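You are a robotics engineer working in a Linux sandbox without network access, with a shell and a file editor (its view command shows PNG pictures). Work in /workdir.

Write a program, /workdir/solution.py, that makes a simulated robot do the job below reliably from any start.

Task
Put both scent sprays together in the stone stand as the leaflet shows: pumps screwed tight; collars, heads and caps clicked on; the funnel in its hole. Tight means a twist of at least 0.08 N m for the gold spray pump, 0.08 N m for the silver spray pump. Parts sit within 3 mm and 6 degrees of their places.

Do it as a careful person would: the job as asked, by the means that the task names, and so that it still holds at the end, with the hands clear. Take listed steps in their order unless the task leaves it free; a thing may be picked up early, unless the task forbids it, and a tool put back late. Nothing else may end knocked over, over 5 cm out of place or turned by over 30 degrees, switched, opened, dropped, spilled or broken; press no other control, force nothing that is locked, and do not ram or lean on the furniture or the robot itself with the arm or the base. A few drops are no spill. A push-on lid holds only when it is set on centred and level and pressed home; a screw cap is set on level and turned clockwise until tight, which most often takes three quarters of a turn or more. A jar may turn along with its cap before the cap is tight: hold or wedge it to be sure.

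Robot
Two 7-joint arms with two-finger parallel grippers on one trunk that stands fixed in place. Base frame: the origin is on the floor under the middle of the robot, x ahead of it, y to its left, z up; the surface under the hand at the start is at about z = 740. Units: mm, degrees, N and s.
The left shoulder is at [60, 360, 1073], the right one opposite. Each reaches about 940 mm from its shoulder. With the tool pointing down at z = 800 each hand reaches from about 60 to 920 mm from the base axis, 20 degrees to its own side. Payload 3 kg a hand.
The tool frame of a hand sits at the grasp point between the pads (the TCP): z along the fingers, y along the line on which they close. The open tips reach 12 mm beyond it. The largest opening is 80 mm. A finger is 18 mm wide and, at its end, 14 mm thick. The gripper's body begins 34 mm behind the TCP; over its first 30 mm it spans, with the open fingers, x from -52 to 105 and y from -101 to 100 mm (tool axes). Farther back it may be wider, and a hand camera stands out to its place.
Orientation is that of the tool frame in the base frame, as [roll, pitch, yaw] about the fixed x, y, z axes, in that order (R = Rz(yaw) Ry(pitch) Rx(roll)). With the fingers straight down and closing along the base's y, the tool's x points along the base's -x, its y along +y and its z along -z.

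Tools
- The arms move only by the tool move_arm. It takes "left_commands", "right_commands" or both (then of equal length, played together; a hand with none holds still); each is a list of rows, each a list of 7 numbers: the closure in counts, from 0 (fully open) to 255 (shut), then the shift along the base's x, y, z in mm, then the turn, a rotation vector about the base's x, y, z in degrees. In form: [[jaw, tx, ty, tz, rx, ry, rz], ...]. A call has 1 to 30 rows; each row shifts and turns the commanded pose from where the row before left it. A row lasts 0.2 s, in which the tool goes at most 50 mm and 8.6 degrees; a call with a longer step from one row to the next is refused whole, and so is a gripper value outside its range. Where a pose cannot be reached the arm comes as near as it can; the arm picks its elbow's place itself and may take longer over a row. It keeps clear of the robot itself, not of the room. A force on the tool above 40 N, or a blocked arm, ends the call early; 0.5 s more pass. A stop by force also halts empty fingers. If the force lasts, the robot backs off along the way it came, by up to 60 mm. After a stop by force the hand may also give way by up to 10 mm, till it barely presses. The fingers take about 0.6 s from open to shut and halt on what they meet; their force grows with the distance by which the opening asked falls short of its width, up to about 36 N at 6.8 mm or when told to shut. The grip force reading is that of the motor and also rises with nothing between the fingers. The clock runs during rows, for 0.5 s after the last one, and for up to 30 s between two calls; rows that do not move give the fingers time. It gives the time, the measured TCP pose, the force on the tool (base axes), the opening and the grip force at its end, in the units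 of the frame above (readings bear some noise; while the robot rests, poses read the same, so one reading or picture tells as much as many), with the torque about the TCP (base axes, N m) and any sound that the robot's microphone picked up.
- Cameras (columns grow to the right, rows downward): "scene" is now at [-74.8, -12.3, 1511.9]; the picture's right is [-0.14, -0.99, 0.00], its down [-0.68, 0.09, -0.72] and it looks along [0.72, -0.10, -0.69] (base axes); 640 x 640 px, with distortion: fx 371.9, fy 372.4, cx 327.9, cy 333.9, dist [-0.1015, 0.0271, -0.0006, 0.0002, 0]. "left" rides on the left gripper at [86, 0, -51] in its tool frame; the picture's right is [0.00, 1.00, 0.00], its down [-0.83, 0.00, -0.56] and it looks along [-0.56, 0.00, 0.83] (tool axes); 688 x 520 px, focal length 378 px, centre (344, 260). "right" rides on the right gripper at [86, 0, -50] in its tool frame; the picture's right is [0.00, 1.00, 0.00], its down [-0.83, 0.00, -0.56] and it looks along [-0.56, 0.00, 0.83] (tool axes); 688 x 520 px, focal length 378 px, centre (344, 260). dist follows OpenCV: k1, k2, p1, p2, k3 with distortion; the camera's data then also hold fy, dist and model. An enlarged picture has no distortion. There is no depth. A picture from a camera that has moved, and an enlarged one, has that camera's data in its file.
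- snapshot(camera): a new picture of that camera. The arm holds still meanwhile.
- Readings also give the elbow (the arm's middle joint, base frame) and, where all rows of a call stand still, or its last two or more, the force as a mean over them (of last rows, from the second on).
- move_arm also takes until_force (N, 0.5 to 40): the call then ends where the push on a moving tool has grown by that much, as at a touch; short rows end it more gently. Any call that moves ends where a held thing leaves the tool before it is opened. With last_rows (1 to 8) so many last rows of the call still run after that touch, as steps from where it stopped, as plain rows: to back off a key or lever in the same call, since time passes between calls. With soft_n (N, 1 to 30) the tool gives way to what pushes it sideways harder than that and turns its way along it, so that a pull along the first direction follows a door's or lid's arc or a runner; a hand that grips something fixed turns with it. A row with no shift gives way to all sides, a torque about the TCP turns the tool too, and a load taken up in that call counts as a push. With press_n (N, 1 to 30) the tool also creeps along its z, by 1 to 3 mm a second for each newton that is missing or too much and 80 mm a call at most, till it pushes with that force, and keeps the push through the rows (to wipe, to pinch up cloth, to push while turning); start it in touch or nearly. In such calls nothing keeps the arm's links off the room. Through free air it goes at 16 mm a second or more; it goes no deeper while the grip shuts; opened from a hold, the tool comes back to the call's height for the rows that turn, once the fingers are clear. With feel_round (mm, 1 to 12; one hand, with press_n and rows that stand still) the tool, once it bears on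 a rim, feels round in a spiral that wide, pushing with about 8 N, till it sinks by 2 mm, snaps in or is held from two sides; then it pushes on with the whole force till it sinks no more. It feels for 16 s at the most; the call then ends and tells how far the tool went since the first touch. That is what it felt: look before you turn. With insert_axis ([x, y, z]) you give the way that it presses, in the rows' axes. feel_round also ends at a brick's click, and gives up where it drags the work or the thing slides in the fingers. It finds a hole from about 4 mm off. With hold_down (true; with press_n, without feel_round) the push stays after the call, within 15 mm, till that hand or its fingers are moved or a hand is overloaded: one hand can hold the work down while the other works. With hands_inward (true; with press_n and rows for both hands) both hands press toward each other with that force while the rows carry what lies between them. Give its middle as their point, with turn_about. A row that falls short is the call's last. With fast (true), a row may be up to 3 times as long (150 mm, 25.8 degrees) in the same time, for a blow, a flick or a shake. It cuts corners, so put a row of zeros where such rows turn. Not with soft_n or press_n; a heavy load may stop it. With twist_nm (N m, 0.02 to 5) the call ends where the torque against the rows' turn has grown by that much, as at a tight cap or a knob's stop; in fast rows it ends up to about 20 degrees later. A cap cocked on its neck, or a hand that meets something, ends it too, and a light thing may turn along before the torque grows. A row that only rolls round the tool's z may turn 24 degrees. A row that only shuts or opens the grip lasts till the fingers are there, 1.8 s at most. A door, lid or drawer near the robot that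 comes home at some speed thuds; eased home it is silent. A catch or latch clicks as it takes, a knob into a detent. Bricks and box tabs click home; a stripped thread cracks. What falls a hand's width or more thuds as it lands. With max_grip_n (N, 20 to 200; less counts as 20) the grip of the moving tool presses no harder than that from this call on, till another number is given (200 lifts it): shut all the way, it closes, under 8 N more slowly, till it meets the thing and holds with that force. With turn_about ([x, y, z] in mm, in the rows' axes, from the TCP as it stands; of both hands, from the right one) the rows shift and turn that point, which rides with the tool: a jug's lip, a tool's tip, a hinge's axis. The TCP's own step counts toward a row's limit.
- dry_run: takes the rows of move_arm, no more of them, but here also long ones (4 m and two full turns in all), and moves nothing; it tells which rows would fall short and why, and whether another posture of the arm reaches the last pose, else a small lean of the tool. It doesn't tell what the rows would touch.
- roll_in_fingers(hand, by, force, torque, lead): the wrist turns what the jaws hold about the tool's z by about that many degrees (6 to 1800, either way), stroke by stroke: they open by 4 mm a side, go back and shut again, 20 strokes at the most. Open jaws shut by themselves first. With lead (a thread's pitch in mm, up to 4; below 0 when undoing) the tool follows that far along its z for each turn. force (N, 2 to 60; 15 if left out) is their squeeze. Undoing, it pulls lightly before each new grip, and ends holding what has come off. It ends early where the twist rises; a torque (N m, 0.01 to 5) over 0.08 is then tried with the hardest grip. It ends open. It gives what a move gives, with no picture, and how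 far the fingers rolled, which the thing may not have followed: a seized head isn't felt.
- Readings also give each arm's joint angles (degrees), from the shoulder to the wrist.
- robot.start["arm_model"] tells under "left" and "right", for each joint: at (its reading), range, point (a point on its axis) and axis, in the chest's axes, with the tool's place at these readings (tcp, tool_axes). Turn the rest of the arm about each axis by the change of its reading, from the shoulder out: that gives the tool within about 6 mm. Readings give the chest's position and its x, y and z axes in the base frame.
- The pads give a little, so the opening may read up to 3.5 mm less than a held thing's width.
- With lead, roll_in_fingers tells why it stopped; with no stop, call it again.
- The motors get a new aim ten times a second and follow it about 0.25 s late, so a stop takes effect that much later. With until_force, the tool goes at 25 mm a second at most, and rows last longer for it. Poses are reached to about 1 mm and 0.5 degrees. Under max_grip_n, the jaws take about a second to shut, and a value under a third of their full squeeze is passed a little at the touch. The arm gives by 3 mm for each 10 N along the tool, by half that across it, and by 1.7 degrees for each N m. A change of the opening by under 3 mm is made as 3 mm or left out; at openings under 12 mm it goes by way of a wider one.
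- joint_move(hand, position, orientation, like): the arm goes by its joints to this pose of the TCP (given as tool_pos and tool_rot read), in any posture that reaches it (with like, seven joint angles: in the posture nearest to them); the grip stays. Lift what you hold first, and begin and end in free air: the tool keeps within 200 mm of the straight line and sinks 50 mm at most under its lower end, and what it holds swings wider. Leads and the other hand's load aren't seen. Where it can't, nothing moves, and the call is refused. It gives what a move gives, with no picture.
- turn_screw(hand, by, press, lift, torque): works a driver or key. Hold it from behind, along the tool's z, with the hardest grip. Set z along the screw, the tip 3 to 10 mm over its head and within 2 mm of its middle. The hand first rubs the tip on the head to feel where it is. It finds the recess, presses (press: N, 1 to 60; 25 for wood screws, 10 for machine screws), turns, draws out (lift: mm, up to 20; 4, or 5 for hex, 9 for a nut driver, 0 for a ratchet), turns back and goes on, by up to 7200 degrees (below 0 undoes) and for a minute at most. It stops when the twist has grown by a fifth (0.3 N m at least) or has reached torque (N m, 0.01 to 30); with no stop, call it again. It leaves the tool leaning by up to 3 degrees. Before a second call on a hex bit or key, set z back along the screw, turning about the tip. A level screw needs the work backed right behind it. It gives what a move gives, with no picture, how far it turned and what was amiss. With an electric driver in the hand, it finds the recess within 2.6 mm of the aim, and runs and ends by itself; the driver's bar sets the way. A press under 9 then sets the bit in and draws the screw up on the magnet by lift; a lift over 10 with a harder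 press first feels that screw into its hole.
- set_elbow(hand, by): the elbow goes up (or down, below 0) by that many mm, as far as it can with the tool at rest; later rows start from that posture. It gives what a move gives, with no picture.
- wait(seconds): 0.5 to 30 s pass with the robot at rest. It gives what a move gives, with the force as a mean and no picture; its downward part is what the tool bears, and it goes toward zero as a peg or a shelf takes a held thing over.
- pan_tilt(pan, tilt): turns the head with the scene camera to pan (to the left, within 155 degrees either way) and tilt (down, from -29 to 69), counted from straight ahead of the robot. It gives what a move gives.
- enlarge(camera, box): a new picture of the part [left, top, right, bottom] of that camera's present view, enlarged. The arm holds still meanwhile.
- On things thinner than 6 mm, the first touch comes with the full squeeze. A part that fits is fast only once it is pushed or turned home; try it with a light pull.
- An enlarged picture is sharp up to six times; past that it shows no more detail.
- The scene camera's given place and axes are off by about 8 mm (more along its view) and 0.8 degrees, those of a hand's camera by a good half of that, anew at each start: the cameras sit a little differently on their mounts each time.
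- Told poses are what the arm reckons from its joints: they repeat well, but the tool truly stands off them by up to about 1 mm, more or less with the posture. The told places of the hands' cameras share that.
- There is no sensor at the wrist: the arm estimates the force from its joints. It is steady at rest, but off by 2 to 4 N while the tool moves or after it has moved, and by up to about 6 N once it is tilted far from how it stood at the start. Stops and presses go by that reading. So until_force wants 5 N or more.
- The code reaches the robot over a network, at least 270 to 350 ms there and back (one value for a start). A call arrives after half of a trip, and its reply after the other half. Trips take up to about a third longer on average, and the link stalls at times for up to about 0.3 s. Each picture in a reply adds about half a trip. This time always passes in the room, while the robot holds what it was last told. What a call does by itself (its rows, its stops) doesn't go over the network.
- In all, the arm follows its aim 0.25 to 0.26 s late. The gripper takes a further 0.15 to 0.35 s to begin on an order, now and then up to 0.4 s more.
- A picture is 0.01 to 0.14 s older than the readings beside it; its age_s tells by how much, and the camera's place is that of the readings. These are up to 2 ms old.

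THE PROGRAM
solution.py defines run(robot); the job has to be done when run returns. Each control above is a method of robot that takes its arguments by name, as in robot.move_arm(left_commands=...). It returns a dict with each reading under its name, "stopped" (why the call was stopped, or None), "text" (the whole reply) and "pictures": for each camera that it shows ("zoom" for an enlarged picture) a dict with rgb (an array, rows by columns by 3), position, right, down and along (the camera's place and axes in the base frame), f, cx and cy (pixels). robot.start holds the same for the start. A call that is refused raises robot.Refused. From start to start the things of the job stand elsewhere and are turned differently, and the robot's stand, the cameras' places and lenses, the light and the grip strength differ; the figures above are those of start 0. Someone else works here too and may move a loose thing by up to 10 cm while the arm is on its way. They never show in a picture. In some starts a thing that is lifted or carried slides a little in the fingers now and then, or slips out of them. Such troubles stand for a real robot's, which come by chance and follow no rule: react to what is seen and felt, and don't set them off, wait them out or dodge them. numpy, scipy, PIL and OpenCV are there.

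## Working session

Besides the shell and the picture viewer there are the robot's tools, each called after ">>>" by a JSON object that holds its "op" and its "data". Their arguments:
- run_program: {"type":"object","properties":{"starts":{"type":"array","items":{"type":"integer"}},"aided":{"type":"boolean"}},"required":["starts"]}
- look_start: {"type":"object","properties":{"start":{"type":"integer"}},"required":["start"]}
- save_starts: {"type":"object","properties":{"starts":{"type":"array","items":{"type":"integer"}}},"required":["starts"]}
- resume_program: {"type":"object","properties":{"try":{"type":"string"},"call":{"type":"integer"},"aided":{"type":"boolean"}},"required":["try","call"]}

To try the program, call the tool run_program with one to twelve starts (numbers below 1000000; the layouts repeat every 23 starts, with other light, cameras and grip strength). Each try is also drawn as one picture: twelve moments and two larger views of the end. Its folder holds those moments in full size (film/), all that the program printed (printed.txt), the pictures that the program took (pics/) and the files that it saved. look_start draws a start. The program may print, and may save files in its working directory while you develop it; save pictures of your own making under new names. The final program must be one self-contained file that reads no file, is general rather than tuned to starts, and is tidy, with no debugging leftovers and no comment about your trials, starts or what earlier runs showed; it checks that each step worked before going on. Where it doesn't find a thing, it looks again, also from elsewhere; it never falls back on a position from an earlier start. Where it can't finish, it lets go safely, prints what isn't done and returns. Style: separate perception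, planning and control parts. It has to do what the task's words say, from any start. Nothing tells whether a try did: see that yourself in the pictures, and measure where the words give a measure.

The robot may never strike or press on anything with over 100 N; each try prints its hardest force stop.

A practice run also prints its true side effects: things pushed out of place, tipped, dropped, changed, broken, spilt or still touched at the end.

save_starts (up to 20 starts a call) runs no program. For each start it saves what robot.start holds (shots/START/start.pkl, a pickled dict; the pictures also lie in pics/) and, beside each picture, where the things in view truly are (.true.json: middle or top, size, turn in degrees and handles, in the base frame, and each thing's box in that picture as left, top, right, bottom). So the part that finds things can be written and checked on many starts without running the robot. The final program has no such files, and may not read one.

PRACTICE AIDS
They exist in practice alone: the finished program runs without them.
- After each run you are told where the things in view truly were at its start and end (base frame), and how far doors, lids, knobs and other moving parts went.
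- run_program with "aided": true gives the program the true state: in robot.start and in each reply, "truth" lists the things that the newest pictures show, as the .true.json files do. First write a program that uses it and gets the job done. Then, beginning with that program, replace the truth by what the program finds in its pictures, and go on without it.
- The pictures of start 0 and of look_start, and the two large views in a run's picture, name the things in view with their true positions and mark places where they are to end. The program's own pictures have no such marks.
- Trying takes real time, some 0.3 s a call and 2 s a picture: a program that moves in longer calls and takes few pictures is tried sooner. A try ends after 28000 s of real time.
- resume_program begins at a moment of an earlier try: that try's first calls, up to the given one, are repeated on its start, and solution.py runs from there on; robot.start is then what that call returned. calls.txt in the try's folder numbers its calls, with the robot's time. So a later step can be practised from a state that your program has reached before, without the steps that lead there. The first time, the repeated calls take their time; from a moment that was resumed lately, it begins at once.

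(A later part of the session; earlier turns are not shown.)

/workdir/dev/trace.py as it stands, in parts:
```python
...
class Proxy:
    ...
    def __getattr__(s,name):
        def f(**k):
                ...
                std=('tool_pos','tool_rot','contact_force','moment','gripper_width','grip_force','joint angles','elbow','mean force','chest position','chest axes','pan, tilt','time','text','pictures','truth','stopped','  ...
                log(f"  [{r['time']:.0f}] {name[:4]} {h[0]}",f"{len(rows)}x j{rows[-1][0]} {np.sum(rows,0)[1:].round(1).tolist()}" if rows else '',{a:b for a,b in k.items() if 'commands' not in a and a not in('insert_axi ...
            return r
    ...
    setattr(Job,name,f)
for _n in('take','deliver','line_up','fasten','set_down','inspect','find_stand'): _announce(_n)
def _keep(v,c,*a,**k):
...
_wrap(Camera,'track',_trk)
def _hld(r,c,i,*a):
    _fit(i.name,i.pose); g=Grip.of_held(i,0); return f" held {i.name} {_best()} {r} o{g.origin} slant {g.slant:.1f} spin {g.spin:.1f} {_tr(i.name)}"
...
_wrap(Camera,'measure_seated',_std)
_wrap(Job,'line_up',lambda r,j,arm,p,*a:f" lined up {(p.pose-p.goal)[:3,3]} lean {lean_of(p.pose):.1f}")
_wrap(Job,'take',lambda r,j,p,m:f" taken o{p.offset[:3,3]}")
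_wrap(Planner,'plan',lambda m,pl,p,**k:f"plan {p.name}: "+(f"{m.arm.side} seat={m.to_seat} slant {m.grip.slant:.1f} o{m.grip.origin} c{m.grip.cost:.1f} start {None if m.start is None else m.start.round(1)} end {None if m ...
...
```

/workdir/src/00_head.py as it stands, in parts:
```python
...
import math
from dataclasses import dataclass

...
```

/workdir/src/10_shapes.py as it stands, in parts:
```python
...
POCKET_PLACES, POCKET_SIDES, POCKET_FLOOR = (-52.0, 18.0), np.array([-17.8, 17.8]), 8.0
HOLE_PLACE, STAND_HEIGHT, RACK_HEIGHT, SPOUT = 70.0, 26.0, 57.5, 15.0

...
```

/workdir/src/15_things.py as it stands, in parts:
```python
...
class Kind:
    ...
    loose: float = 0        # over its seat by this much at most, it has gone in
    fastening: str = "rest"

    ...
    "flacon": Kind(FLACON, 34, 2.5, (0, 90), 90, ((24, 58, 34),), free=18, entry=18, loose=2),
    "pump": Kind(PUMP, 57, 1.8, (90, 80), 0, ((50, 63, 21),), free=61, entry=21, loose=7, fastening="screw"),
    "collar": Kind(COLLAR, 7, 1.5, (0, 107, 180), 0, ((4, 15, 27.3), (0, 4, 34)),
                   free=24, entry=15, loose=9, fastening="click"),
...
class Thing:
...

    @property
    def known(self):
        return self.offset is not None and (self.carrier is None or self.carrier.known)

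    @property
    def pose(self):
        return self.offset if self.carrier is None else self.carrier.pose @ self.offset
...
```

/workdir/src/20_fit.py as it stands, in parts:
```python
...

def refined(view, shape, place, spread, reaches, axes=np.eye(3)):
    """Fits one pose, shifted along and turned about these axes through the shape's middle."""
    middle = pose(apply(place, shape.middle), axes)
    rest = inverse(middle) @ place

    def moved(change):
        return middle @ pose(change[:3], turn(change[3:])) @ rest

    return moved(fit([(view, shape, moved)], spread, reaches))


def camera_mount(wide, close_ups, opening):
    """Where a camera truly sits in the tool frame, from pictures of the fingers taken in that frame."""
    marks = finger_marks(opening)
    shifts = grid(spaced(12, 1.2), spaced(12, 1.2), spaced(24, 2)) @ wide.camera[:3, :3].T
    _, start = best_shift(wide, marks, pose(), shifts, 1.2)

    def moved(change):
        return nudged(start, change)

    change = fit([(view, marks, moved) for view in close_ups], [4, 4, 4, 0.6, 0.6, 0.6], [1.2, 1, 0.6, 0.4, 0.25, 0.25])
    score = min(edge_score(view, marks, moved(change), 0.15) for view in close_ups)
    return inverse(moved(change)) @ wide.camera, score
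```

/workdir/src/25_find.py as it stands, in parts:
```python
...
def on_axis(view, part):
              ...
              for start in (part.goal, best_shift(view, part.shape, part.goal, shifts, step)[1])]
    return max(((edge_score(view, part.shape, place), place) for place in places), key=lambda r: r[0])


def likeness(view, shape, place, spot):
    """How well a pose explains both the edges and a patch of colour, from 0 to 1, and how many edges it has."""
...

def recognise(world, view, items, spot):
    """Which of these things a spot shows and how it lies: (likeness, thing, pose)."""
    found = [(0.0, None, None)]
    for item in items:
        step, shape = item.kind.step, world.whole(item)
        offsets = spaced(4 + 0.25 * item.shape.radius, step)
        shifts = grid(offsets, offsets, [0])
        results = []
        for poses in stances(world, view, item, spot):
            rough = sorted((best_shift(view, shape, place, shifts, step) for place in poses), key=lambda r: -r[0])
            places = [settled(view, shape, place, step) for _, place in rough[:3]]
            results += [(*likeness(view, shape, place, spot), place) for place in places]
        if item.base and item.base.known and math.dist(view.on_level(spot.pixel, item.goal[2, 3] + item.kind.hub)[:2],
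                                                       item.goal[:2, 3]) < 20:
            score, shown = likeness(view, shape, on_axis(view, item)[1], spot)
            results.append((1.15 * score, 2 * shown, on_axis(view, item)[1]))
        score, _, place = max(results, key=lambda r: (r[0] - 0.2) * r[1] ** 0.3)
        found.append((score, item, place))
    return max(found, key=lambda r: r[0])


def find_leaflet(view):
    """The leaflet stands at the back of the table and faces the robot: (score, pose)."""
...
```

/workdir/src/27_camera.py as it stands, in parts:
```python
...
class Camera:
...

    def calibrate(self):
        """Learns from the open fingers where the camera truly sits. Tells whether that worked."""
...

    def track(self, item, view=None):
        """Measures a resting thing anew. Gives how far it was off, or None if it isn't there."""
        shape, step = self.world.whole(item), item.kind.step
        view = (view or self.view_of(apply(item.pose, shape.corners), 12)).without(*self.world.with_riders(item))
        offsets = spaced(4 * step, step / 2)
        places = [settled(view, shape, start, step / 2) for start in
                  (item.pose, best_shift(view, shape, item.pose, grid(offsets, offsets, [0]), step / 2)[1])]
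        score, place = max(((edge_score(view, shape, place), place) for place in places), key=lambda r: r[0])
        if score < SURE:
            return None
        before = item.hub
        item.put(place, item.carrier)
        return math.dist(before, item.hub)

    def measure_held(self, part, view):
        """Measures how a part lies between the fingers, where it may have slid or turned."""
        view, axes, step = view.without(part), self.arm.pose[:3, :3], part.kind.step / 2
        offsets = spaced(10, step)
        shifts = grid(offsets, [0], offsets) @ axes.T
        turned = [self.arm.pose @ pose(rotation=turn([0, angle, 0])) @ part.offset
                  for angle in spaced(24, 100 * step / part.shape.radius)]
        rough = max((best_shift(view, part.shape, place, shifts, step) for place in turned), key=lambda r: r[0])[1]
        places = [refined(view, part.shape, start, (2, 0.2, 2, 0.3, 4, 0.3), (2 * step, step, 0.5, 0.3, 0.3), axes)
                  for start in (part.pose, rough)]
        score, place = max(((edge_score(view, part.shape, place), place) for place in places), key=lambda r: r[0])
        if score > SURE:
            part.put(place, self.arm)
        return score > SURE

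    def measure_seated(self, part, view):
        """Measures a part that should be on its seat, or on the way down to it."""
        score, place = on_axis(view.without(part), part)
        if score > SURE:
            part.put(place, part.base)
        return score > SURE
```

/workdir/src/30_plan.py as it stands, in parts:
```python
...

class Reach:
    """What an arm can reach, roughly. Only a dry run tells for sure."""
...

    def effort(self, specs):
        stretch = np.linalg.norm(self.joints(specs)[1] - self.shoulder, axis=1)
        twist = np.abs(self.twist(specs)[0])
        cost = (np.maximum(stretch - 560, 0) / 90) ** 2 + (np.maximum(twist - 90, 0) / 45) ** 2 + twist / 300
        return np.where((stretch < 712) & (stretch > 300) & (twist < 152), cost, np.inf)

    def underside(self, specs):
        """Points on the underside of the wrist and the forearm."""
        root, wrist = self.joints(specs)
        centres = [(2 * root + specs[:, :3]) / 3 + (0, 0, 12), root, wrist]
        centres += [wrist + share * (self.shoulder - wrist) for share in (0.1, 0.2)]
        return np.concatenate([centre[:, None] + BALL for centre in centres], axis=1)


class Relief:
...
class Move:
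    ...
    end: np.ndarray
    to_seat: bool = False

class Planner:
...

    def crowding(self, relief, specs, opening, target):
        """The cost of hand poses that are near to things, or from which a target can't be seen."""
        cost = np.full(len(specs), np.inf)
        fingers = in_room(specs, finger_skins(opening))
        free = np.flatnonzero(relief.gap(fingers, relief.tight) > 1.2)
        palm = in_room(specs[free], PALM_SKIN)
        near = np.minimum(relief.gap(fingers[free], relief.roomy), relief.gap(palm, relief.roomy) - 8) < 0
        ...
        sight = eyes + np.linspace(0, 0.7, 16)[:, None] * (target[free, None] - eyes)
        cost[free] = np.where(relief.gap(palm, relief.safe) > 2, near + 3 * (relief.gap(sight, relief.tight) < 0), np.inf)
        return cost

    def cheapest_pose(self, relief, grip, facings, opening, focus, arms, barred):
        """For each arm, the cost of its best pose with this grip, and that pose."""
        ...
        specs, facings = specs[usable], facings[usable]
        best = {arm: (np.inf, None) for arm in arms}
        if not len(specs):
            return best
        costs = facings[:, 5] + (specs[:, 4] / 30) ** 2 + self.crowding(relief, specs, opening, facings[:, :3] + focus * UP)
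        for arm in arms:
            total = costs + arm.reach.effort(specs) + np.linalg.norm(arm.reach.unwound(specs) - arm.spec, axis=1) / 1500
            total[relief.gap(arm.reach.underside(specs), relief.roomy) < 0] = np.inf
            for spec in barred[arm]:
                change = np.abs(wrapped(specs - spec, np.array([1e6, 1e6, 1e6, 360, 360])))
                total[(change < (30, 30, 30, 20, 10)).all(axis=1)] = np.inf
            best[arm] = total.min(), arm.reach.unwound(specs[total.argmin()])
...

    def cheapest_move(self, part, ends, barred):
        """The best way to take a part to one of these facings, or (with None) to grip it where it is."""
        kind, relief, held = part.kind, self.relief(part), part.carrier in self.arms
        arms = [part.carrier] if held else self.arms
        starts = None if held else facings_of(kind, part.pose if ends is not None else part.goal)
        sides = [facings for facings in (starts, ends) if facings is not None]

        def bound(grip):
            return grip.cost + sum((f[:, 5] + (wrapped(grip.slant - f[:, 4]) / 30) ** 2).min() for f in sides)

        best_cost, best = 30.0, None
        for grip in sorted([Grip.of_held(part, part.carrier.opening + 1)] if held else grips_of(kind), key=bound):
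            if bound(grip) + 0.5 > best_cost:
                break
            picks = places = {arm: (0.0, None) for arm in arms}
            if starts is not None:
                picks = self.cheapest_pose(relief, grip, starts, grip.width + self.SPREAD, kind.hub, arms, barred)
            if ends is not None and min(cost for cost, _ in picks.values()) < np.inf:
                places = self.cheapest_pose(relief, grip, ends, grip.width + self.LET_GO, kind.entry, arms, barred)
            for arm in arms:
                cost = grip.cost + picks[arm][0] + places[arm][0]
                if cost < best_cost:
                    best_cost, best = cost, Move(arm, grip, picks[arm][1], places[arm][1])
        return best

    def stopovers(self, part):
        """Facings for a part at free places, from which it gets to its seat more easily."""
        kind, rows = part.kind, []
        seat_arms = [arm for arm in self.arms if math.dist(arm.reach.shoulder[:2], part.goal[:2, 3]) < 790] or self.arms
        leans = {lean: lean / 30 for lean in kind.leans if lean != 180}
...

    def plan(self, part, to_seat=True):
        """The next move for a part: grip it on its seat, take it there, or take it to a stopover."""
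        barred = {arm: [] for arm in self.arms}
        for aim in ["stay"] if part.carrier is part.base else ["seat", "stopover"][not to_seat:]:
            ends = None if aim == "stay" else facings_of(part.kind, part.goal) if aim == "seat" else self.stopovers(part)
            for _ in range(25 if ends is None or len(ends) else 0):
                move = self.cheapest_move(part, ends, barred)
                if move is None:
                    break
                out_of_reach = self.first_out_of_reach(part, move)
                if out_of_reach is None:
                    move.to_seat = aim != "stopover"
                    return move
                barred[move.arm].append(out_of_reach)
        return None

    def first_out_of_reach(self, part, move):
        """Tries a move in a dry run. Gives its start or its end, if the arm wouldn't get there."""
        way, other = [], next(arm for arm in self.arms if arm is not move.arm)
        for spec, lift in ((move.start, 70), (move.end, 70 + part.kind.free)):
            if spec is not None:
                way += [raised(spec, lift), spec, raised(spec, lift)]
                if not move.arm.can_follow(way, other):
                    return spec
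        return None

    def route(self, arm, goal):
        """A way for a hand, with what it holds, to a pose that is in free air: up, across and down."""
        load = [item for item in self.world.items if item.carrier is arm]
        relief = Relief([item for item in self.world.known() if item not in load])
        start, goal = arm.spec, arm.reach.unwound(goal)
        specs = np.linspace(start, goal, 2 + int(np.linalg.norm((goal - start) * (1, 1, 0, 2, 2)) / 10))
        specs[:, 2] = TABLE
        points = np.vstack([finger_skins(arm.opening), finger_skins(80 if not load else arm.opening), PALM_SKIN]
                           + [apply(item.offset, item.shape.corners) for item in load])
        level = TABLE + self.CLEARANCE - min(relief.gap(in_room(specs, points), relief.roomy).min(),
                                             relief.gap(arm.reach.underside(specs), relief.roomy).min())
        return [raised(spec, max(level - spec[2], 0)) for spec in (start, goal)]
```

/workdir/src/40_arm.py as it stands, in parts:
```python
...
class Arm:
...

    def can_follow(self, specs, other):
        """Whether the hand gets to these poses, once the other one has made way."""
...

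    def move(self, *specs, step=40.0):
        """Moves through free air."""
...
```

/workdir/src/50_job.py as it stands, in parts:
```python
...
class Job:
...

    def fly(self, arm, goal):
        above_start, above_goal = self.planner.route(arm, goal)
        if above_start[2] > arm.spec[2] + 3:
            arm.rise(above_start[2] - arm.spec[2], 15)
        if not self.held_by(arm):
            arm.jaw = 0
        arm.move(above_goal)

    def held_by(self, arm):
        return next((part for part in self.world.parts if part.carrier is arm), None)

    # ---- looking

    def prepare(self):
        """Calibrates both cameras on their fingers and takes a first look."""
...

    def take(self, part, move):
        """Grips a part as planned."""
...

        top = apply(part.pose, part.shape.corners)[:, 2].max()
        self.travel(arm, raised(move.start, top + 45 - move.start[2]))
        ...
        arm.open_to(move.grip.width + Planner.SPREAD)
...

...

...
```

```bash
cd /workdir && cat > ed.py <<'E'
def sub(f,old,new,count=1):
    p='/workdir/'+(f if '/' in f else 'src/'+f); s=open(p).read()
    assert old in s,('missing',f,old[:60]); open(p,'w').write(s.replace(old,new) if count==0 else s.replace(old,new,count))
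def between(f,a,b,new):
    p='/workdir/'+(f if '/' in f else 'src/'+f); s=open(p).read()
    i=s.index(a); j=s.index(b,i+1) if b else len(s); open(p,'w').write(s[:i]+new+s[j:])
E
python3 - <<'E'
from ed import *
between('20_fit.py','def refined(','def camera_mount','''def refined(view, shape, place, spread, reaches, axes=np.eye(3)):
    """Fits one pose, shifted along and turned about these axes through the shape's middle.

    Blur makes a thing look a little larger or smaller, so its size is an unknown, too.
    """
    middle = pose(apply(place, shape.middle), axes)
    rest = inverse(middle) @ place

    def moved(change):
        return middle @ pose(change[:3], turn(change[3:6]) * (1 + change[6] / 100)) @ rest

    change = fit([(view, shape, moved)], (*spread, 0.5 if shape.radius < 60 else 0.1), reaches)
    return moved([*change[:6], 0])


def best_of(view, shape, places):
    """The score and the pose that fit best. The first one, which is what was expected, wins a near tie."""
    scores = [edge_score(view, shape, place) for place in places]
    best = int(np.argmax(scores)) if max(scores) > scores[0] + 0.04 else 0
    return scores[best], places[best]


''')
sub('25_find.py','''    return max(((edge_score(view, part.shape, place), place) for place in places), key=lambda r: r[0])


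def likeness''','''    return best_of(view, part.shape, places)


def likeness''')
between('25_find.py','def recognise(','def find_leaflet','''def recognise(world, view, items, spot):
    """Which of these things a spot shows and how it lies: (likeness, thing, pose)."""
    found = [(0.0, None, None)]
    for item in items:
        step, shape, results = item.kind.step, world.whole(item), []
        for poses, reach in itertools.product(stances(world, view, item, spot), (step, 4 + 0.25 * item.shape.radius)):
            shifts = grid(spaced(reach, step), spaced(reach, step), [0])
            rough = sorted((best_shift(view, shape, place, shifts, step) for place in poses), key=lambda r: -r[0])
            places = [settled(view, shape, place, step) for _, place in rough[:2]]
            results += [(*likeness(view, shape, place, spot), place) for place in places]
        if item.base and item.base.known and spot.mask[view.silhouette(shape, item.goal)].sum() > spot.mask.sum() / 2:
            place = on_axis(view, item)[1]
            score, shown = likeness(view, shape, place, spot)
            results.append((1.15 * score, 2 * shown, place))
        score, _, place = max(results, key=lambda r: (r[0] - 0.2) * r[1] ** 0.3)
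        found.append((score, item, place))
    return max(found, key=lambda r: r[0])


''')
between('27_camera.py','    def track(','    def measure_seated','''    def track(self, item, view=None):
        """Measures a resting thing anew. Gives how far it was off, or None if it isn't there."""
        shape, step = self.world.whole(item), item.kind.step
        view = (view or self.view_of(apply(item.pose, shape.corners), 12)).without(*self.world.with_riders(item))
        offsets = spaced(4 * step, step / 2)
        starts = item.pose, best_shift(view, shape, item.pose, grid(offsets, offsets, [0]), step / 2)[1]
        score, place = best_of(view, shape, [settled(view, shape, start, step / 2) for start in starts])
        if score < SURE:
            return None
        before = item.hub
        item.put(place, item.carrier)
        return math.dist(before, item.hub)

    def track_seat(self, part, view):
        """Measures a part's seat anew, in a close view. Tells whether it is still there."""
        stand, base = self.world.stand, part.base
        others = [item for item in self.world.with_riders(stand) if item is not part]
        view = view.without(*others)
        # A flacon has play in its pocket, and what sits on it shows more clearly than its glass.
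        near = [item for item in others if item.carrier is base] or [base]
        for moved, shown, reaches in [(stand, others, (3, 2, 1, 0.5))] + [(base, near, (1.2, 0.8, 0.5, 0.3))] * (base is not stand):
            shape = joined([(item.shape, inverse(part.goal) @ item.pose) for item in shown])
            view.covers = {**view.covers, **{item: item.pose for item in others if item not in shown}}
            place = refined(view, shape, part.goal, (0.7, 0.7, 0.25, 0.01, 0.01, 0.5 if base is stand else 0.01), reaches)
            if edge_score(view, shape, place) > SURE:
                moved.put(place @ inverse(part.goal) @ moved.pose, moved.carrier)
            elif moved is stand:
                return False
        if base is not stand:
            play = base.offset[:3, 3] - base.seat
            stand.put(stand.pose @ pose(play - np.clip(play, -PLAY, PLAY)))
            base.offset = pose(base.seat + np.clip(play, -PLAY, PLAY))
        return True

    def measure_held(self, part, view):
        """Measures how a part lies between the fingers, where it may have slid or turned."""
        view, axes, step = view.without(part), self.arm.pose[:3, :3], part.kind.step / 2
        offsets = spaced(10, step)
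        shifts = grid(offsets, [0], offsets) @ axes.T
        turned = [self.arm.pose @ pose(rotation=turn([0, angle, 0])) @ part.offset
                  for angle in spaced(24, 100 * step / part.shape.radius)]
        rough = max((best_shift(view, part.shape, place, shifts, step) for place in turned), key=lambda r: r[0])[1]
        score, place = best_of(view, part.shape, [
            refined(view, part.shape, start, (1, 0.2, 1, 0.3, 2, 0.3), (2 * step, step, 0.5, 0.3, 0.3), axes)
            for start in (part.pose, rough)])
        if score > SURE:
            part.put(place, self.arm)
        return score > SURE

''')
sub('10_shapes.py','''HOLE_PLACE, STAND_HEIGHT''','''PLAY = np.array([0.8, 0.8, 0.0])    # of a flacon in its pocket
HOLE_PLACE, STAND_HEIGHT''')
# planner
between('30_plan.py','    def effort(','    def underside','''    def effort(self, specs):
        """A cost that grows as the arm nears the end of its reach, of a joint's range or a straight wrist."""
        span = self.joints(specs)[1] - self.shoulder
        stretch, twist = np.linalg.norm(span, axis=1), np.abs(self.twist(specs)[0])
        outward = span[:, :2] / np.linalg.norm(span[:, :2], axis=1, keepdims=True)
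        along = hand_axes(specs[:, 3], specs[:, 4])[:, :, 2]
        forearm_dip = 12 + np.degrees(np.arccos(np.minimum((393 ** 2 + stretch ** 2 - 327 ** 2) / (786 * stretch), 1))
                                      - np.arcsin(span[:, 2] / stretch))
        bend = np.degrees(np.arctan2(-along[:, 2], (along[:, :2] * outward).sum(axis=1))) - forearm_dip
        cost = twist / 300 + sum(np.maximum(excess, 0) ** 2
                                 for excess in ((stretch - 560) / 90, (twist - 90) / 45, (20 - bend) / 12))
        return np.where((stretch < 712) & (stretch > 300) & (twist < 152) & (bend > -15), cost, np.inf)

''')
sub('30_plan.py','def crowding(self, relief, specs, opening, target):','def crowding(self, relief, specs, opening, target, spare):')
sub('30_plan.py','''        fingers = in_room(specs, finger_skins(opening))
        free = np.flatnonzero(relief.gap(fingers, relief.tight) > 1.2)
''','''        fingers = in_room(specs, finger_skins(opening + 2 * spare))
        free = np.flatnonzero(relief.gap(fingers, relief.tight) > 1.2 + spare)
''')
sub('30_plan.py','''        cost[free] = np.where(relief.gap(palm, relief.safe) > 2, near + 3 * (relief.gap(sight, relief.tight) < 0), np.inf)
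''','''        cost[free] = near + 3 * (relief.gap(sight, relief.tight) < 0)
        cost[free[relief.gap(palm, relief.safe) < 2 + spare]] = np.inf
''')
sub('30_plan.py','def cheapest_pose(self, relief, grip, facings, opening, focus, arms, barred):','def cheapest_pose(self, relief, grip, facings, opening, focus, barred, spare=0.0):')
sub('30_plan.py','''        best = {arm: (np.inf, None) for arm in arms}
''','''        best = {arm: (np.inf, None) for arm in barred}
''')
sub('30_plan.py','''        costs = facings[:, 5] + (specs[:, 4] / 30) ** 2 + self.crowding(relief, specs, opening, facings[:, :3] + focus * UP)
        for arm in arms:
''','''        costs = facings[:, 5] + (specs[:, 4] / 30) ** 2
        costs += self.crowding(relief, specs, opening, facings[:, :3] + focus * UP, spare)
        for arm in barred:
''')
between('30_plan.py','    def cheapest_move(','    def stopovers','''    def cheapest_move(self, part, ends, barred):
        """The best way to take a part to one of these facings, or (with None) to grip it where it is.

        'barred' holds the arms to choose from, each with the poses that it is known not to reach.
        """
        kind, relief, held = part.kind, self.relief(part), part.carrier in self.arms
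        starts = None if held else facings_of(kind, part.pose if ends is not None else part.goal)
        sides = [facings for facings in (starts, ends) if facings is not None]

        def bound(grip):
            return grip.cost + sum((f[:, 5] + (wrapped(grip.slant - f[:, 4]) / 30) ** 2).min() for f in sides)

        best_cost, best = 30.0, None
        for grip in sorted([Grip.of_held(part, part.carrier.opening + 1)] if held else grips_of(kind), key=bound):
            if bound(grip) + 0.5 > best_cost:
                break
            picks = places = {arm: (0.0, None) for arm in barred}
            if starts is not None:
                picks = self.cheapest_pose(relief, grip, starts, grip.width + self.SPREAD, kind.hub, barred)
            if ends is not None and min(cost for cost, _ in picks.values()) < np.inf:
                places = self.cheapest_pose(relief, grip, ends, grip.width + self.LET_GO, kind.entry, barred,
                                            spare=-1.0 if held else 1.0)
            for arm in barred:
                cost = grip.cost + picks[arm][0] + places[arm][0]
                if cost < best_cost:
                    best_cost, best = cost, Move(arm, grip, picks[arm][1], places[arm][1])
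        return best

''')
between('30_plan.py','    def plan(',None,'''    def plan(self, part, to_seat=True):
        """The next move for a part: grip it on its seat, take it there, or take it to a stopover."""
        barred = {arm: [] for arm in ([part.carrier] if part.carrier in self.arms else self.arms)}
        if part.carrier is part.base:
            return self.reachable_move(part, None, barred)
        landing = part.goal @ pose(part.kind.landing * UP)
        move = self.reachable_move(part, facings_of(part.kind, landing), barred) if to_seat else None
        if move is None:
            move = self.reachable_move(part, self.stopovers(part), barred)
            return move and replace(move, to_seat=False)
        return move

    def reachable_move(self, part, ends, barred):
        for _ in range(25 if ends is None or len(ends) else 0):
            move = self.cheapest_move(part, ends, barred)
            out_of_reach = move and self.first_out_of_reach(part, move)
            if out_of_reach is None:
                return move
            barred[move.arm].append(out_of_reach)
        return None

    def first_out_of_reach(self, part, move):
        """Tries a move in a dry run. Gives its start or its end, if the arm wouldn't get there."""
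        arm, way = move.arm, [move.arm.spec]
        other = next(one for one in self.arms if one is not arm)
        load = apply(part.offset, part.shape.corners) if part.carrier is arm else None
        for spec, hover in ((move.start, 55), (move.end, part.kind.free + 14)):
            if spec is not None:
                leeway = (0, 0, 0, 0, math.copysign(3, spec[4]))
                way += [*self.route(arm, way[-1], raised(spec, hover), part, load), spec + leeway, spec]
                if not arm.can_follow(way[1:], other):
                    return spec
                load = apply(inverse(hand_pose(spec)) @ part.pose, part.shape.corners) if spec is move.start else None
        return None

    def route(self, arm, start, goal, part=None, load=None):
        """A way through free air for a hand that may carry a part (as points in the tool frame): up and across."""
        relief = Relief([item for item in self.world.known() if load is None or item is not part])
        goal = arm.reach.unwound(goal)
        specs = np.linspace(start, goal, 2 + int(np.linalg.norm((goal - start) * (1, 1, 0, 2, 2)) / 10))
        specs[:, 2] = TABLE
        points = np.vstack([finger_skins(arm.opening), finger_skins(45), PALM_SKIN,
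                            finger_skins(80) if load is None else load])
        level = TABLE + self.CLEARANCE - min(relief.gap(in_room(specs, points), relief.roomy).min(),
                                             relief.gap(arm.reach.underside(specs), relief.roomy).min())
        return [raised(spec, max(level - spec[2], 0)) for spec in (start, goal)]


''')
sub('30_plan.py','to_seat: bool = False','to_seat: bool = True')
sub('00_head.py','import dataclass','import dataclass, replace')
sub('15_things.py','''    fastening: str = "rest"''','''    landing: float = 0      # over its seat by this much, it is let go
    fastening: str = "rest"''')
sub('15_things.py','''((50, 63, 21),), free=61, entry=21, loose=7, fastening="screw"),''','''((50, 63, 21),),
                 free=61, entry=21, loose=7, landing=4, fastening="screw"),''')
between('40_arm.py','    def can_follow','    def move(','''    def can_follow(self, specs, other=None):
        """Whether the hand gets to these poses, once the other one has made way."""
        own, aside = self.rows(specs, 400, 40), other.rows([other.reach.rest], 600, 90) if other else []
        commands = {self.side + "_commands": [[self.jaw] + 6 * [0]] * len(aside) + own}
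        if other:
            commands[other.side + "_commands"] = aside + [[other.jaw] + 6 * [0]] * len(own)
        return len(own + aside) <= 30 and "every row is in reach" in self.robot.dry_run(**commands)

    def untangle(self):
        """Rises and goes by the joints to a posture like the first one."""
        self.rise(max(1020 - self.pose[2, 3], 1), 30)
        start = self.robot.start
        try:
            self.read(self.robot.joint_move(hand=self.side, position=start[self.side + "_tool_pos"],
                                            orientation=start[self.side + "_tool_rot"],
                                            like=start[self.side + "_joint angles"]))
        except self.robot.Refused as refusal:
            raise Setback(f"the {self.side} arm finds no way back") from refusal

''')
between('50_job.py','    def fly(','    def held_by','''    def fly(self, arm, goal):
        part = self.held_by(arm)
        load = apply(part.offset, part.shape.corners) if part else None
        way = self.planner.route(arm, arm.spec, goal, part, load)
        if not arm.can_follow(way):
            arm.untangle()
            way = self.planner.route(arm, arm.spec, goal, part, load)
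        if way[0][2] > arm.spec[2] + 3:
            arm.rise(way[0][2] - arm.spec[2], 15)
        if not part:
            arm.jaw = 0
        arm.move(way[1])

''')
between('50_job.py','    def take(','        arm.open_to(move.grip.width + Planner.SPREAD)','''    def approach(self, part):
        """Takes a hand over a part and looks at it, till the plan fits what is seen. Gives that plan."""
        for _ in range(4):
            move = self.planner.plan(part)
            if move is None:
                raise Setback("there is no way to take it")
            self.travel(move.arm, raised(move.start, part.top + 45 - move.start[2]))
            expected = move.aim_at(part)
            if part.carrier is part.base:
                self.inspect(move.arm, part)
            else:
                self.look_for(move.arm, part)
            change = difference(move.aim_at(part), expected)
            if np.linalg.norm(change[:3]) < 6 and np.abs(change[3:]).max() < 5:
                return move
        raise Setback("it keeps lying otherwise than planned")

    def take(self, part, move):
        """Grips a part as planned."""
        arm, camera, seated = move.arm, self.cameras[move.arm], part.carrier is part.base
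''')
sub('50_job.py','top + 22 - aim()[2]','part.top + 22 - aim()[2]')
sub('50_job.py','aim()','move.aim_at(part)',0)
sub('50_job.py','apply(part.pose, part.shape.corners)[:, 2].max()','part.top',0)
sub('15_things.py','''    @property
    def goal(self):''','''    @property
    def top(self):
        return apply(self.pose, self.shape.corners)[:, 2].max()

    @property
    def goal(self):''')
sub('30_plan.py','''    to_seat: bool = True
''','''    to_seat: bool = True

    def aim_at(self, part):
        """The hand's pose for this grip, with the part where it was last seen."""
        return self.grip.specs(facing_near(part.kind, part.pose, self.start[3]))[0]
''')
sub('30_plan.py','''class Reach:''','''def difference(specs, other):
    change = specs - other
    change[..., 3:] = wrapped(change[..., 3:])
    return change


class Reach:''')
sub('30_plan.py','''                change = np.abs(wrapped(specs - spec, np.array([1e6, 1e6, 1e6, 360, 360])))
                total[(change < (30, 30, 30, 20, 10)).all(axis=1)] = np.inf''','''                total[(np.abs(difference(specs, spec)) < (30, 30, 30, 20, 10)).all(axis=1)] = np.inf''')
between('50_job.py','    def line_up(','    def fasten(','''    def line_up(self, arm, part, yaw, height):
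        """Holds a part over its seat, correcting by pictures that show both."""
        camera = self.cameras[arm]
        for _ in range(5):
            spec = Grip.of_held(part, arm.opening).specs(facing_near(part.kind, part.goal, yaw))[0]
            if arm.feel_to(raised(spec, height)):
                arm.rise(4)
            view = camera.view_of_seat(part)
            if not camera.measure_held(part, view):
                raise Setback("it can't be made out between the fingers")
            view.covers[part] = part.pose
            if not camera.track_seat(part, view):
                raise Setback("its seat isn't where it was")
            beside, above, lean = part.off_seat()
            if beside < 0.6 and abs(above - height) < 1.5 and lean < 1.5:
                return

    def insert(self, arm, part, yaw):
        """Lowers a part onto its seat."""
        kind = part.kind
        if kind.free > kind.entry:
            self.line_up(arm, part, yaw, kind.free + 4)
        for _ in range(4):
            self.line_up(arm, part, yaw, kind.entry + 3)
            arm.lower(part.off_seat()[1] + 1.5, 1.5)
            if part.off_seat()[1] > kind.loose:
                arm.press(10, feel_round=2.5)
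            if part.off_seat()[1] < kind.loose:
                return
            arm.rise(kind.entry + 4 - part.off_seat()[1], 4)
        raise Setback("it doesn't go in")

''')
between('50_job.py','    def inspect(','    def recover(','''    def inspect(self, arm, part):
        """Looks whether a part is on its seat, and how high."""
        camera = self.cameras[arm]
        view = camera.view_of_seat(part)
        if not camera.track_seat(part, view):
            self.world.stand.lose()
            raise Setback("the stand isn't where it was")
        if not camera.measure_seated(part, view) or not part.is_on_seat():
            part.lose()
            raise Setback("it isn't on its seat")

    def advance(self, part):
        """Takes a part one move nearer to being fastened on its seat."""
        self.survey()
        if not (part.known and self.world.stand.known):
            raise Setback("it or the stand isn't found")
        move = self.approach(part)
        arm, was_seated = move.arm, part.carrier is part.base
        self.take(part, move)
        if not was_seated:
            yaw = self.deliver(arm, part)
            if yaw is None:
                return self.set_down(arm, part)
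            self.insert(arm, part, yaw)
        fastening = part.kind.fastening
        fastened = fastening == "rest" or ((fastening == "click" or was_seated) and self.fasten(arm, part))
        self.let_go(arm, part, part.base)
        self.inspect(arm, part)
        _, above, lean = part.off_seat()
        if fastened and above < 2.5 and lean < 4:
            part.fastened, part.offset = True, pose(part.seat)

''')
sub('27_camera.py','''    def calibrate(self):''','''    def view_of_seat(self, part):
        """A close view of a part together with its seat and the top of what bears that."""
        around = ring(36, STAND_HEIGHT - part.seat[2]) if part.base is self.world.stand else ring(24, 45 - part.seat[2])
        return self.view_of(np.vstack([apply(part.pose, part.shape.corners), apply(part.goal, around)]), 6)

    def calibrate(self):''')
sub('dev/trace.py',"def _hld(","""def _sea(r,c,i,*a):
    for o in c.world.with_riders(c.world.stand):
        if o is not i: _fit(o.name,o.pose)
    return f" seat {_best()} {np.round(_last[-2:],2)} {r} goal {i.goal[:3,3]} base {i.base.offset[:2,3]} miss {(i.pose-i.goal)[:3,3]} lean {lean_of(i.pose):.1f}"
_wrap(Camera,'track_seat',_sea)
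def _hld(""")
sub('dev/trace.py',"""_wrap(Job,'line_up',lambda r,j,arm,p,*a:f" lined up {(p.pose-p.goal)[:3,3]} lean {lean_of(p.pose):.1f}")\n""","")
sub('dev/trace.py',"for _n in('take',","for _n in('approach',")
sub('dev/trace.py',""" w{r[h+'_gripper_width']}",""",""" w{r[h+'_gripper_width']} q{[round(q) for q in r[h+'_joint angles'][4:]]}",""")
E
python3 build.py trace.py; python3 -c "import lib"
```

```text
(no output)
```

>>> {"op": "run_program", "data": {"starts": [0], "aided": true}}

```text
start 0: the program ran to its end; ended at 1060 s after 682 calls; force stops 0; side effects: none; picture: runs/018_start0/film.png
truly, at the start (base frame, mm): stone stand middle [458.0, 128.0, 753.0], turned 124.0 degrees; pink flacon middle [565.0, -83.0, 777.0], turned -10.0 degrees; blue flacon middle [657.0, 56.0, 777.0], turned -151.0 degrees; little funnel middle [735.0, -325.0, 800.0], turned -90.0 degrees; gold spray pump middle [551.0, -290.0, 751.0], turned 81.0 degrees; gold collar middle [718.0, 211.0, 747.0], turned -94.0 degrees; gold spray head middle [766.0, -63.0, 748.0], turned -113.0 degrees; red flacon cap middle [667.0, -328.0, 758.0], turned 179.0 degrees; silver spray pump middle [474.0, -73.0, 751.0], turned 10.0 degrees; silver collar middle [804.0, 332.0, 747.0], turned -63.0 degrees; silver spray head middle [745.0, 102.0, 748.0], turned 163.0 degrees; blue flacon cap middle [707.0, -141.0, 758.0], turned 92.0 degrees; scent spray leaflet middle [918.0, -95.0, 873.0], turned -88.0 degrees
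truly, at the end (base frame, mm): stone stand middle [458.0, 128.0, 753.0], turned 124.0 degrees; pink flacon middle [486.0, 85.0, 785.0], turned 34.0 degrees; blue flacon middle [448.0, 143.0, 785.0], turned -146.0 degrees; little funnel middle [735.0, -325.0, 800.0], turned -90.0 degrees; gold spray pump middle [486.0, 85.0, 798.0], turned 150.0 degrees; gold collar middle [486.0, 85.0, 818.0], turned -118.0 degrees; gold spray head middle [520.0, -101.0, 748.0], turned -31.0 degrees; red flacon cap middle [667.0, -328.0, 758.0], turned 179.0 degrees; silver spray pump middle [448.0, 143.0, 798.0], turned -102.0 degrees; silver collar middle [448.0, 143.0, 818.0], turned -139.0 degrees; silver spray head middle [745.0, 102.0, 748.0], turned 163.0 degrees; blue flacon cap middle [707.0, -141.0, 758.0], turned 92.0 degrees
gold head: its seat isn't where it was
gold head: its seat isn't where it was
gold head: its seat isn't where it was
gold head: its seat isn't where it was
gold head: its seat isn't where it was
gold head: its seat isn't where it was
gold head: its seat isn't where it was
gold head: its seat isn't where it was
gold head: its seat isn't where it was
gold head: its seat isn't where it was
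gold head: its seat isn't where it was
gold head: its seat isn't where it was
gold head: its seat isn't where it was
gold head: its seat isn't where it was
Not done: gold head, silver head, red cap, blue cap, funnel
```

```bash
cd /workdir && export OMP_NUM_THREADS=1; ./lg.sh 150 | awk '/approach gold collar/{f=1} f' | grep -v -E "^ (recog|track)|1x j(99|1[0-9][0-9]) " | head -75;  ./lg.sh | tail -1
```

```text
== approach gold collar
plan gold collar: left seat=True slant 0.0 o[ 0. 0. 16.95] c1.0 start [721.2 212.6 756.8 -60. -0. ] end [487.9 86.1 828. -75. 0. ] 
 [404] l 19x j0 [272.6,69.3,-0.6,0.4,-0.1,147.8] -> [720.6,211.5,862.4] F[0.7,0.5,-1.2] w79.9 q[-18,48,-37] 
 [410] l 5x j120 [-1,-0.6,-85.6,0.1,-0.1,-0.1] -> [719.1,210.7,777.2] F[1,2.1,0.3] w42.0 q[-20,40,-35] 
 [412] l 6x j120 [0.5,-0,-20.1,0.1,-0.1,-0] uf -> [720.3,211.3,757] F[0.1,2.1,-0.7] w42.0 q[-21,39,-35] 
 [416] l 1x j255 [0,0,0,0,0,0] -> [719.4,210.4,757.4] F[0.5,2.2,-0.8] w26.2 q[-21,38,-35] 
 taken o[ 0.62 -0.04 16.25] 
== deliver left gold collar
plan gold collar: left seat=True slant 0.3 o[ 0.62 -0.04 16.25] c0.0 start None end [488.1 85.6 827.3 -75. 0.3] 
 [419] l 8x j255 [0,0,110,0,0,0] -> [719,210.1,867.2] F[0.1,1.4,-0.9] w26.2 q[-17,47,-37] 
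 [422] l 7x j255 [-230.9,-124.5,0.2,-0.2,0.2,-15.1] -> [488.9,86.1,867.5] F[1.2,2.1,0.1] w25.9 q[-16,32,-31] 
 held gold collar v70 s0.79 True o[ 0.65 -0.02 16. ] slant 0.3 spin 0.0 T[488,87] [850,865] 
== line_up left gold collar -75.0 28
 [425] l 4x j255 [-0.7,-1.9,-12.8,-0.2,-0.1,0] uf -> [487.4,83,855.1] F[-0.5,1.2,0] w25.9 q[-18,31,-29] 
 held gold collar v71 s0.78 True o[ 0.76 -0.01 15.94] slant 0.4 spin 0.0 T[487,84] [838,853] 
 seat v71 s0.76 [0.7 0.76] True goal [486.99 83.01 810.64] base [-52.29 0.23] miss [ 0.19 0.69 28.51] lean 0.4 
 [427] l 1x j255 [-0.2,-0.6,-0.5,-0.2,-0.2,0.1] uf -> [487.6,82.6,854] F[-0.1,1.1,-0.2] w25.9 q[-19,30,-29] 
 held gold collar v72 s0.79 True o[ 0.8 -0.01 15.93] slant 0.4 spin 0.0 T[487,84] [836,852] 
 seat v72 s0.76 [0.72 0.76] True goal [487.43 83.47 810.58] base [-52.38 0.34] miss [ 0.06 -0.27 27.48] lean 0.3 
== line_up left gold collar -75.0 18
 [429] l 3x j255 [0,0.2,-9.5,0.3,0.3,-0] uf -> [487.4,83,844.8] F[0.3,1.7,-0.1] w25.9 q[-20,29,-28] 
 held gold collar v73 s0.76 True o[ 0.86 -0. 15.89] slant 0.5 spin 0.0 T[487,84] [827,842] tilt1 
 seat v73 s0.75 [0.73 0.75] True goal [487.13 83.08 810.69] base [-52.5 0.39] miss [-0. 0.6 18.21] lean 0.5 
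 [434] l 14x j255 [0,0,-19.7,0,0,0] uf -> [487.5,83,828.9] F[0.5,0.9,1.3] w25.7 q[-22,28,-27] STOP UF 
== fasten left gold collar
 [436] l 8x j255 [0,0,0,0,0,0] {'press_n': 18} -> [488.3,82.3,827.5] F[-2.3,2.6,17.5] w25.7 q[-22,27,-26] {'heard': 'snap'}
 [439] l 3x j141 [0,0,19.2,0,0,0] -> [487.3,83.1,839.1] F[1,1,-1.7] w35.8 q[-20,29,-28] 
== inspect left gold collar
 seat v74 s0.71 [0.71 0.57] True goal [487.06 83.34 810.74] base [-52.48 0.49] miss [ 0.95 -0.09 0.91] lean 0.0 
 seated gold collar v74 s0.79 True [ 0.04 -0.11 0. ] T[486,85] [810,825] 
== approach silver collar
plan silver collar: left seat=True slant 7.5 o[ 1.93 0. 16.82] c1.0 start [807.3 334.8 757. -30. 7.5] end [ 447.8 143. 827.7 -105. 7.4] 
 [442] l 2x j141 [0,0,23.3,0,0,0] -> [487.5,83.3,862.4] F[1.1,0.4,-1.5] w35.8 q[-17,31,-30] 
 [446] l 11x j0 [319.8,251.5,-0,-5.3,-4.4,45] -> [807.6,335.6,862.2] F[-0.8,1.5,-2.5] w79.7 q[-10,46,-24] 
 [451] l 5x j120 [-2.1,-2.8,-84.8,-0.3,-0.3,-0] -> [805.5,332.2,777] F[-0.5,-0.6,-1] w42.7 q[-11,38,-24] 
 [453] l 5x j120 [-0.2,0.1,-19.7,-0.3,0.2,0.1] uf -> [805.8,331.5,758.6] F[-0.6,1.9,0.1] w42.7 q[-11,38,-24] 
 [456] l 1x j255 [0,0,0,0,0,0] -> [805.8,331.7,758.3] F[-0.3,1.5,0.6] w26.2 q[-11,37,-24] 
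 taken o[ 2.15 0.02 16.81] 
== deliver left silver collar
plan silver collar: left seat=True slant 7.7 o[ 2.15 0.02 16.81] c0.0 start None end [ 447.7 142.9 827.7 -105. 7.6] 
 [459] l 8x j255 [0,0,109.5,0,0,0] -> [805.5,332,867.6] F[0.6,1.3,-1.1] w26.2 q[-9,45,-24] 
 [462] l 11x j255 [-357.8,-189.1,0.2,0.2,-0.1,-75] -> [447.4,143.5,867.2] F[1.4,0.4,-0.9] w26.2 q[1,24,-80] 
 held silver collar v80 s0.75 True o[ 3.09 0.08 16.22] slant 7.6 spin 0.0 T[448,144] [850,865] 
== line_up left silver collar -105.0 28
 [465] l 4x j255 [-0.5,-0.6,-12.2,-0.2,0.1,-0] uf -> [447.5,142,855] F[0.9,0.8,0.1] w26.2 q[-3,22,-78] 
 held silver collar v81 s0.76 True o[ 3.23 0.09 16.11] slant 7.6 spin 0.0 T[447,143] [837,852] 
 seat v81 s0.71 [0.68 0.71] True goal [448.12 141.36 810.69] base [18.7 0.3] miss [-0.22 1.56 27.91] lean 0.5 
 [467] l 1x j255 [0.2,-1.7,0.1,0.5,0.1,-0] uf -> [448,140.2,855.9] F[0.7,0.7,0.4] w26.2 q[-4,22,-76] 
 held silver collar v82 s0.75 True o[ 3.3 0.09 16.05] slant 7.6 spin 0.0 T[447,141] [837,853] 
 seat v82 s0.70 [0.68 0.7 ] True goal [448.6 141.29 810.97] base [18.64 0.4 ] miss [-0.19 0.08 28.59] lean 0.3 
== line_up left silver collar -105.0 18
 [469] l 3x j255 [0.2,-0,-10.6,-0.2,0.1,-0] uf -> [447.6,139.8,844.7] F[0.5,0.6,-0.3] w26.2 q[-7,21,-74] 
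 held silver collar v83 s0.73 True o[ 3.32 0.08 16.07] slant 7.7 spin 0.0 T[447,141] [827,842] 
 seat v83 s0.75 [0.7 0.75] True goal [448.19 141.67 810.67] base [18.73 0.37] miss [-0.17 -0.69 17.67] lean 0.5 
 [471] l 1x j255 [0.2,0.8,0.3,-0.2,0.2,-0] uf -> [447.9,140.9,844.9] F[0.9,0.8,-0.9] w26.2 q[-6,21,-75] 
 held silver collar v84 s0.75 True o[ 3.32 0.06 16.07] slant 7.7 spin 0.0 T[448,142] [827,842] 
 seat v84 s0.74 [0.71 0.74] True goal [448.39 141.64 810.72] base [18.7 0.26] miss [-0.26 0.32 17.81] lean 0.3 
 [475] l 13x j255 [0,0,-19.3,0,0,0] uf -> [448.6,141.2,836.1] F[-0.1,1.8,0] w26.4 q[-9,20,-73] STOP UF 
 [480] l 8x j255 [0,0,0,0,0,0] {'press_n': 10,'feel_round': 2.5} -> [447.8,141.5,829.2] F[0.2,2.3,3.1] w26.4 q[-11,19,-72] STOP it sank and bears agai
== fasten left silver collar
 [483] l 8x j255 [0,0,0,0,0,0] {'press_n': 18} -> [448.6,141.3,827.9] F[-2.1,4.7,19] w26.2 q[-11,18,-72] {'heard': 'snap'}
 [486] l 3x j140 [0,0,18.8,0,0,0] -> [447.3,141.6,841.1] F[0.5,0.8,-0.6] w36.2 q[-8,20,-74] 
== inspect left silver collar
 seat v85 s0.69 [0.69 0.66] True goal [448.49 141.53 810.48] base [18.07 0.5 ] miss [0.56 0.7 0.97] lean 0.0 
 seated silver collar v85 s0.73 True [0.31 0.96 0. ] T[448,143] [810,825] 
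== approach gold head
plan gold head: right seat=True slant 7.5 o[ 1.65 0. 14.72] c1.1 start [769.4 -63.4 754.6 15. 7.5] end [487.2 82.9 842.3 90. 7.6] 
 [490] l 2x j140 [0,0,21,0,0,0] -> [447.8,141.8,861.9] F[0.9,0.7,-1.6] w36.2 q[0,23,-79] 
 [494] l 15x j0 [-67.8,378.2,188.1,4.9,4.6,115] -> [379.9,519.5,1050.1] F[0.9,-0.5,0.3] w79.7 q[25,64,-37] 
 [498] r 16x j0 [389,455.8,-224,0.3,-7.2,25.2] -> [768.2,-62.2,825.9] F[-1.1,1.9,0] w79.9 q[-2,44,9] 
 [504] r 3x j163 [-2.2,0.5,-48.2,0.1,0,0.1] -> [766.3,-61.9,778.2] F[-0.8,1,-1.4] w28.8 q[-2,41,9] 
 [506] r 6x j163 [-0.1,-0,-23.6,0.1,-0.1,0.1] uf -> [767,-62.3,754.8] F[1.1,1.3,-0.1] w28.8 q[-2,39,9] 
 [508] r 1x j255 [0,0,0,0,0,0] -> [766.9,-62.3,754.9] F[0.6,1,-0.2] w13.0 q[-2,39,9] 
 taken o[ 1.28 0.02 14.27] 
== deliver right gold head
END real 1049 cpu 67 calls 682 views 186
```

```bash
cd /workdir && export OMP_NUM_THREADS=1; ./lg.sh 150 | grep -A3 "fasten left gold collar"; ./lg.sh 150 | awk '/deliver right gold head/{f=1} f' | head -14; python3 rv.py 18 83,85,91,92 2 800
```

```text
== fasten left gold collar
 [436] l 8x j255 [0,0,0,0,0,0] {'press_n': 18} -> [488.3,82.3,827.5] F[-2.3,2.6,17.5] w25.7 q[-22,27,-26] {'heard': 'snap'}
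 [438] l 1x j141 [0,0,0,0,0,0] -> [488.2,82.3,827.5] F[1.6,0.7,-0.8] w35.8 q[-22,28,-26] 
 [439] l 3x j141 [0,0,19.2,0,0,0] -> [487.3,83.1,839.1] F[1,1,-1.7] w35.8 q[-20,29,-28] 
== deliver right gold head
plan gold head: right seat=True slant 7.5 o[ 1.28 0.02 14.27] c0.0 start None end [487.2 82.6 841.8 90. 7.6] 
 [512] r 8x j255 [0,0,109.4,0,0,0] -> [766.9,-62.1,864.5] F[0.7,1.1,0.4] w13.0 q[-2,47,9] 
 [515] r 10x j255 [-279.7,144.7,-0.2,0.2,-0.1,74.6] -> [487,82.9,865.1] F[-0.8,1.1,-0.6] w13.0 q[-10,32,-39] 
 track stand v90 s0.61 moved 1.9 [458,128.2,741.4] lean 0.0 hd 123.2 T[458,128] [740,766] 
 held gold head v91 s0.75 True o[ 2.04 0.03 13.63] slant 7.5 spin 0.0 T[487,82] [850,866] 
== line_up right gold head 90.0 11
 [518] r 3x j255 [-1,1.5,-11.6,-0.1,0,-0] uf -> [486.2,84.6,852.4] F[0.2,1.2,0] w13.0 q[-11,30,-39] 
 held gold head v92 s0.71 True o[ 2.27 0.04 13.49] slant 7.6 spin 0.0 T[487,83] [838,854] 
 seat v92 s0.60 [0.6 0.57] True goal [483.85 85.57 827.71] base [-51.2 0.8] miss [ 2.28 -1.38 11.02] lean 0.2 
 [520] r 1x j255 [-2.3,1.4,-0,-0.1,-0.1,-0] uf -> [484,85.7,852.5] F[0.2,0.8,0.5] w13.0 q[-11,30,-38] 
 held gold head v93 s0.73 True o[ 2.12 0.02 13.58] slant 7.6 spin 0.0 T[484,84] [838,854] 
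 seat v93 s0.73 [0.73 0.3 ] False goal [483.85 85.57 827.71] base [-51.2 0.8] miss [ 0.12 -0.12 11.05] lean 0.2 
PRINT gold head: its seat isn't where it was
```

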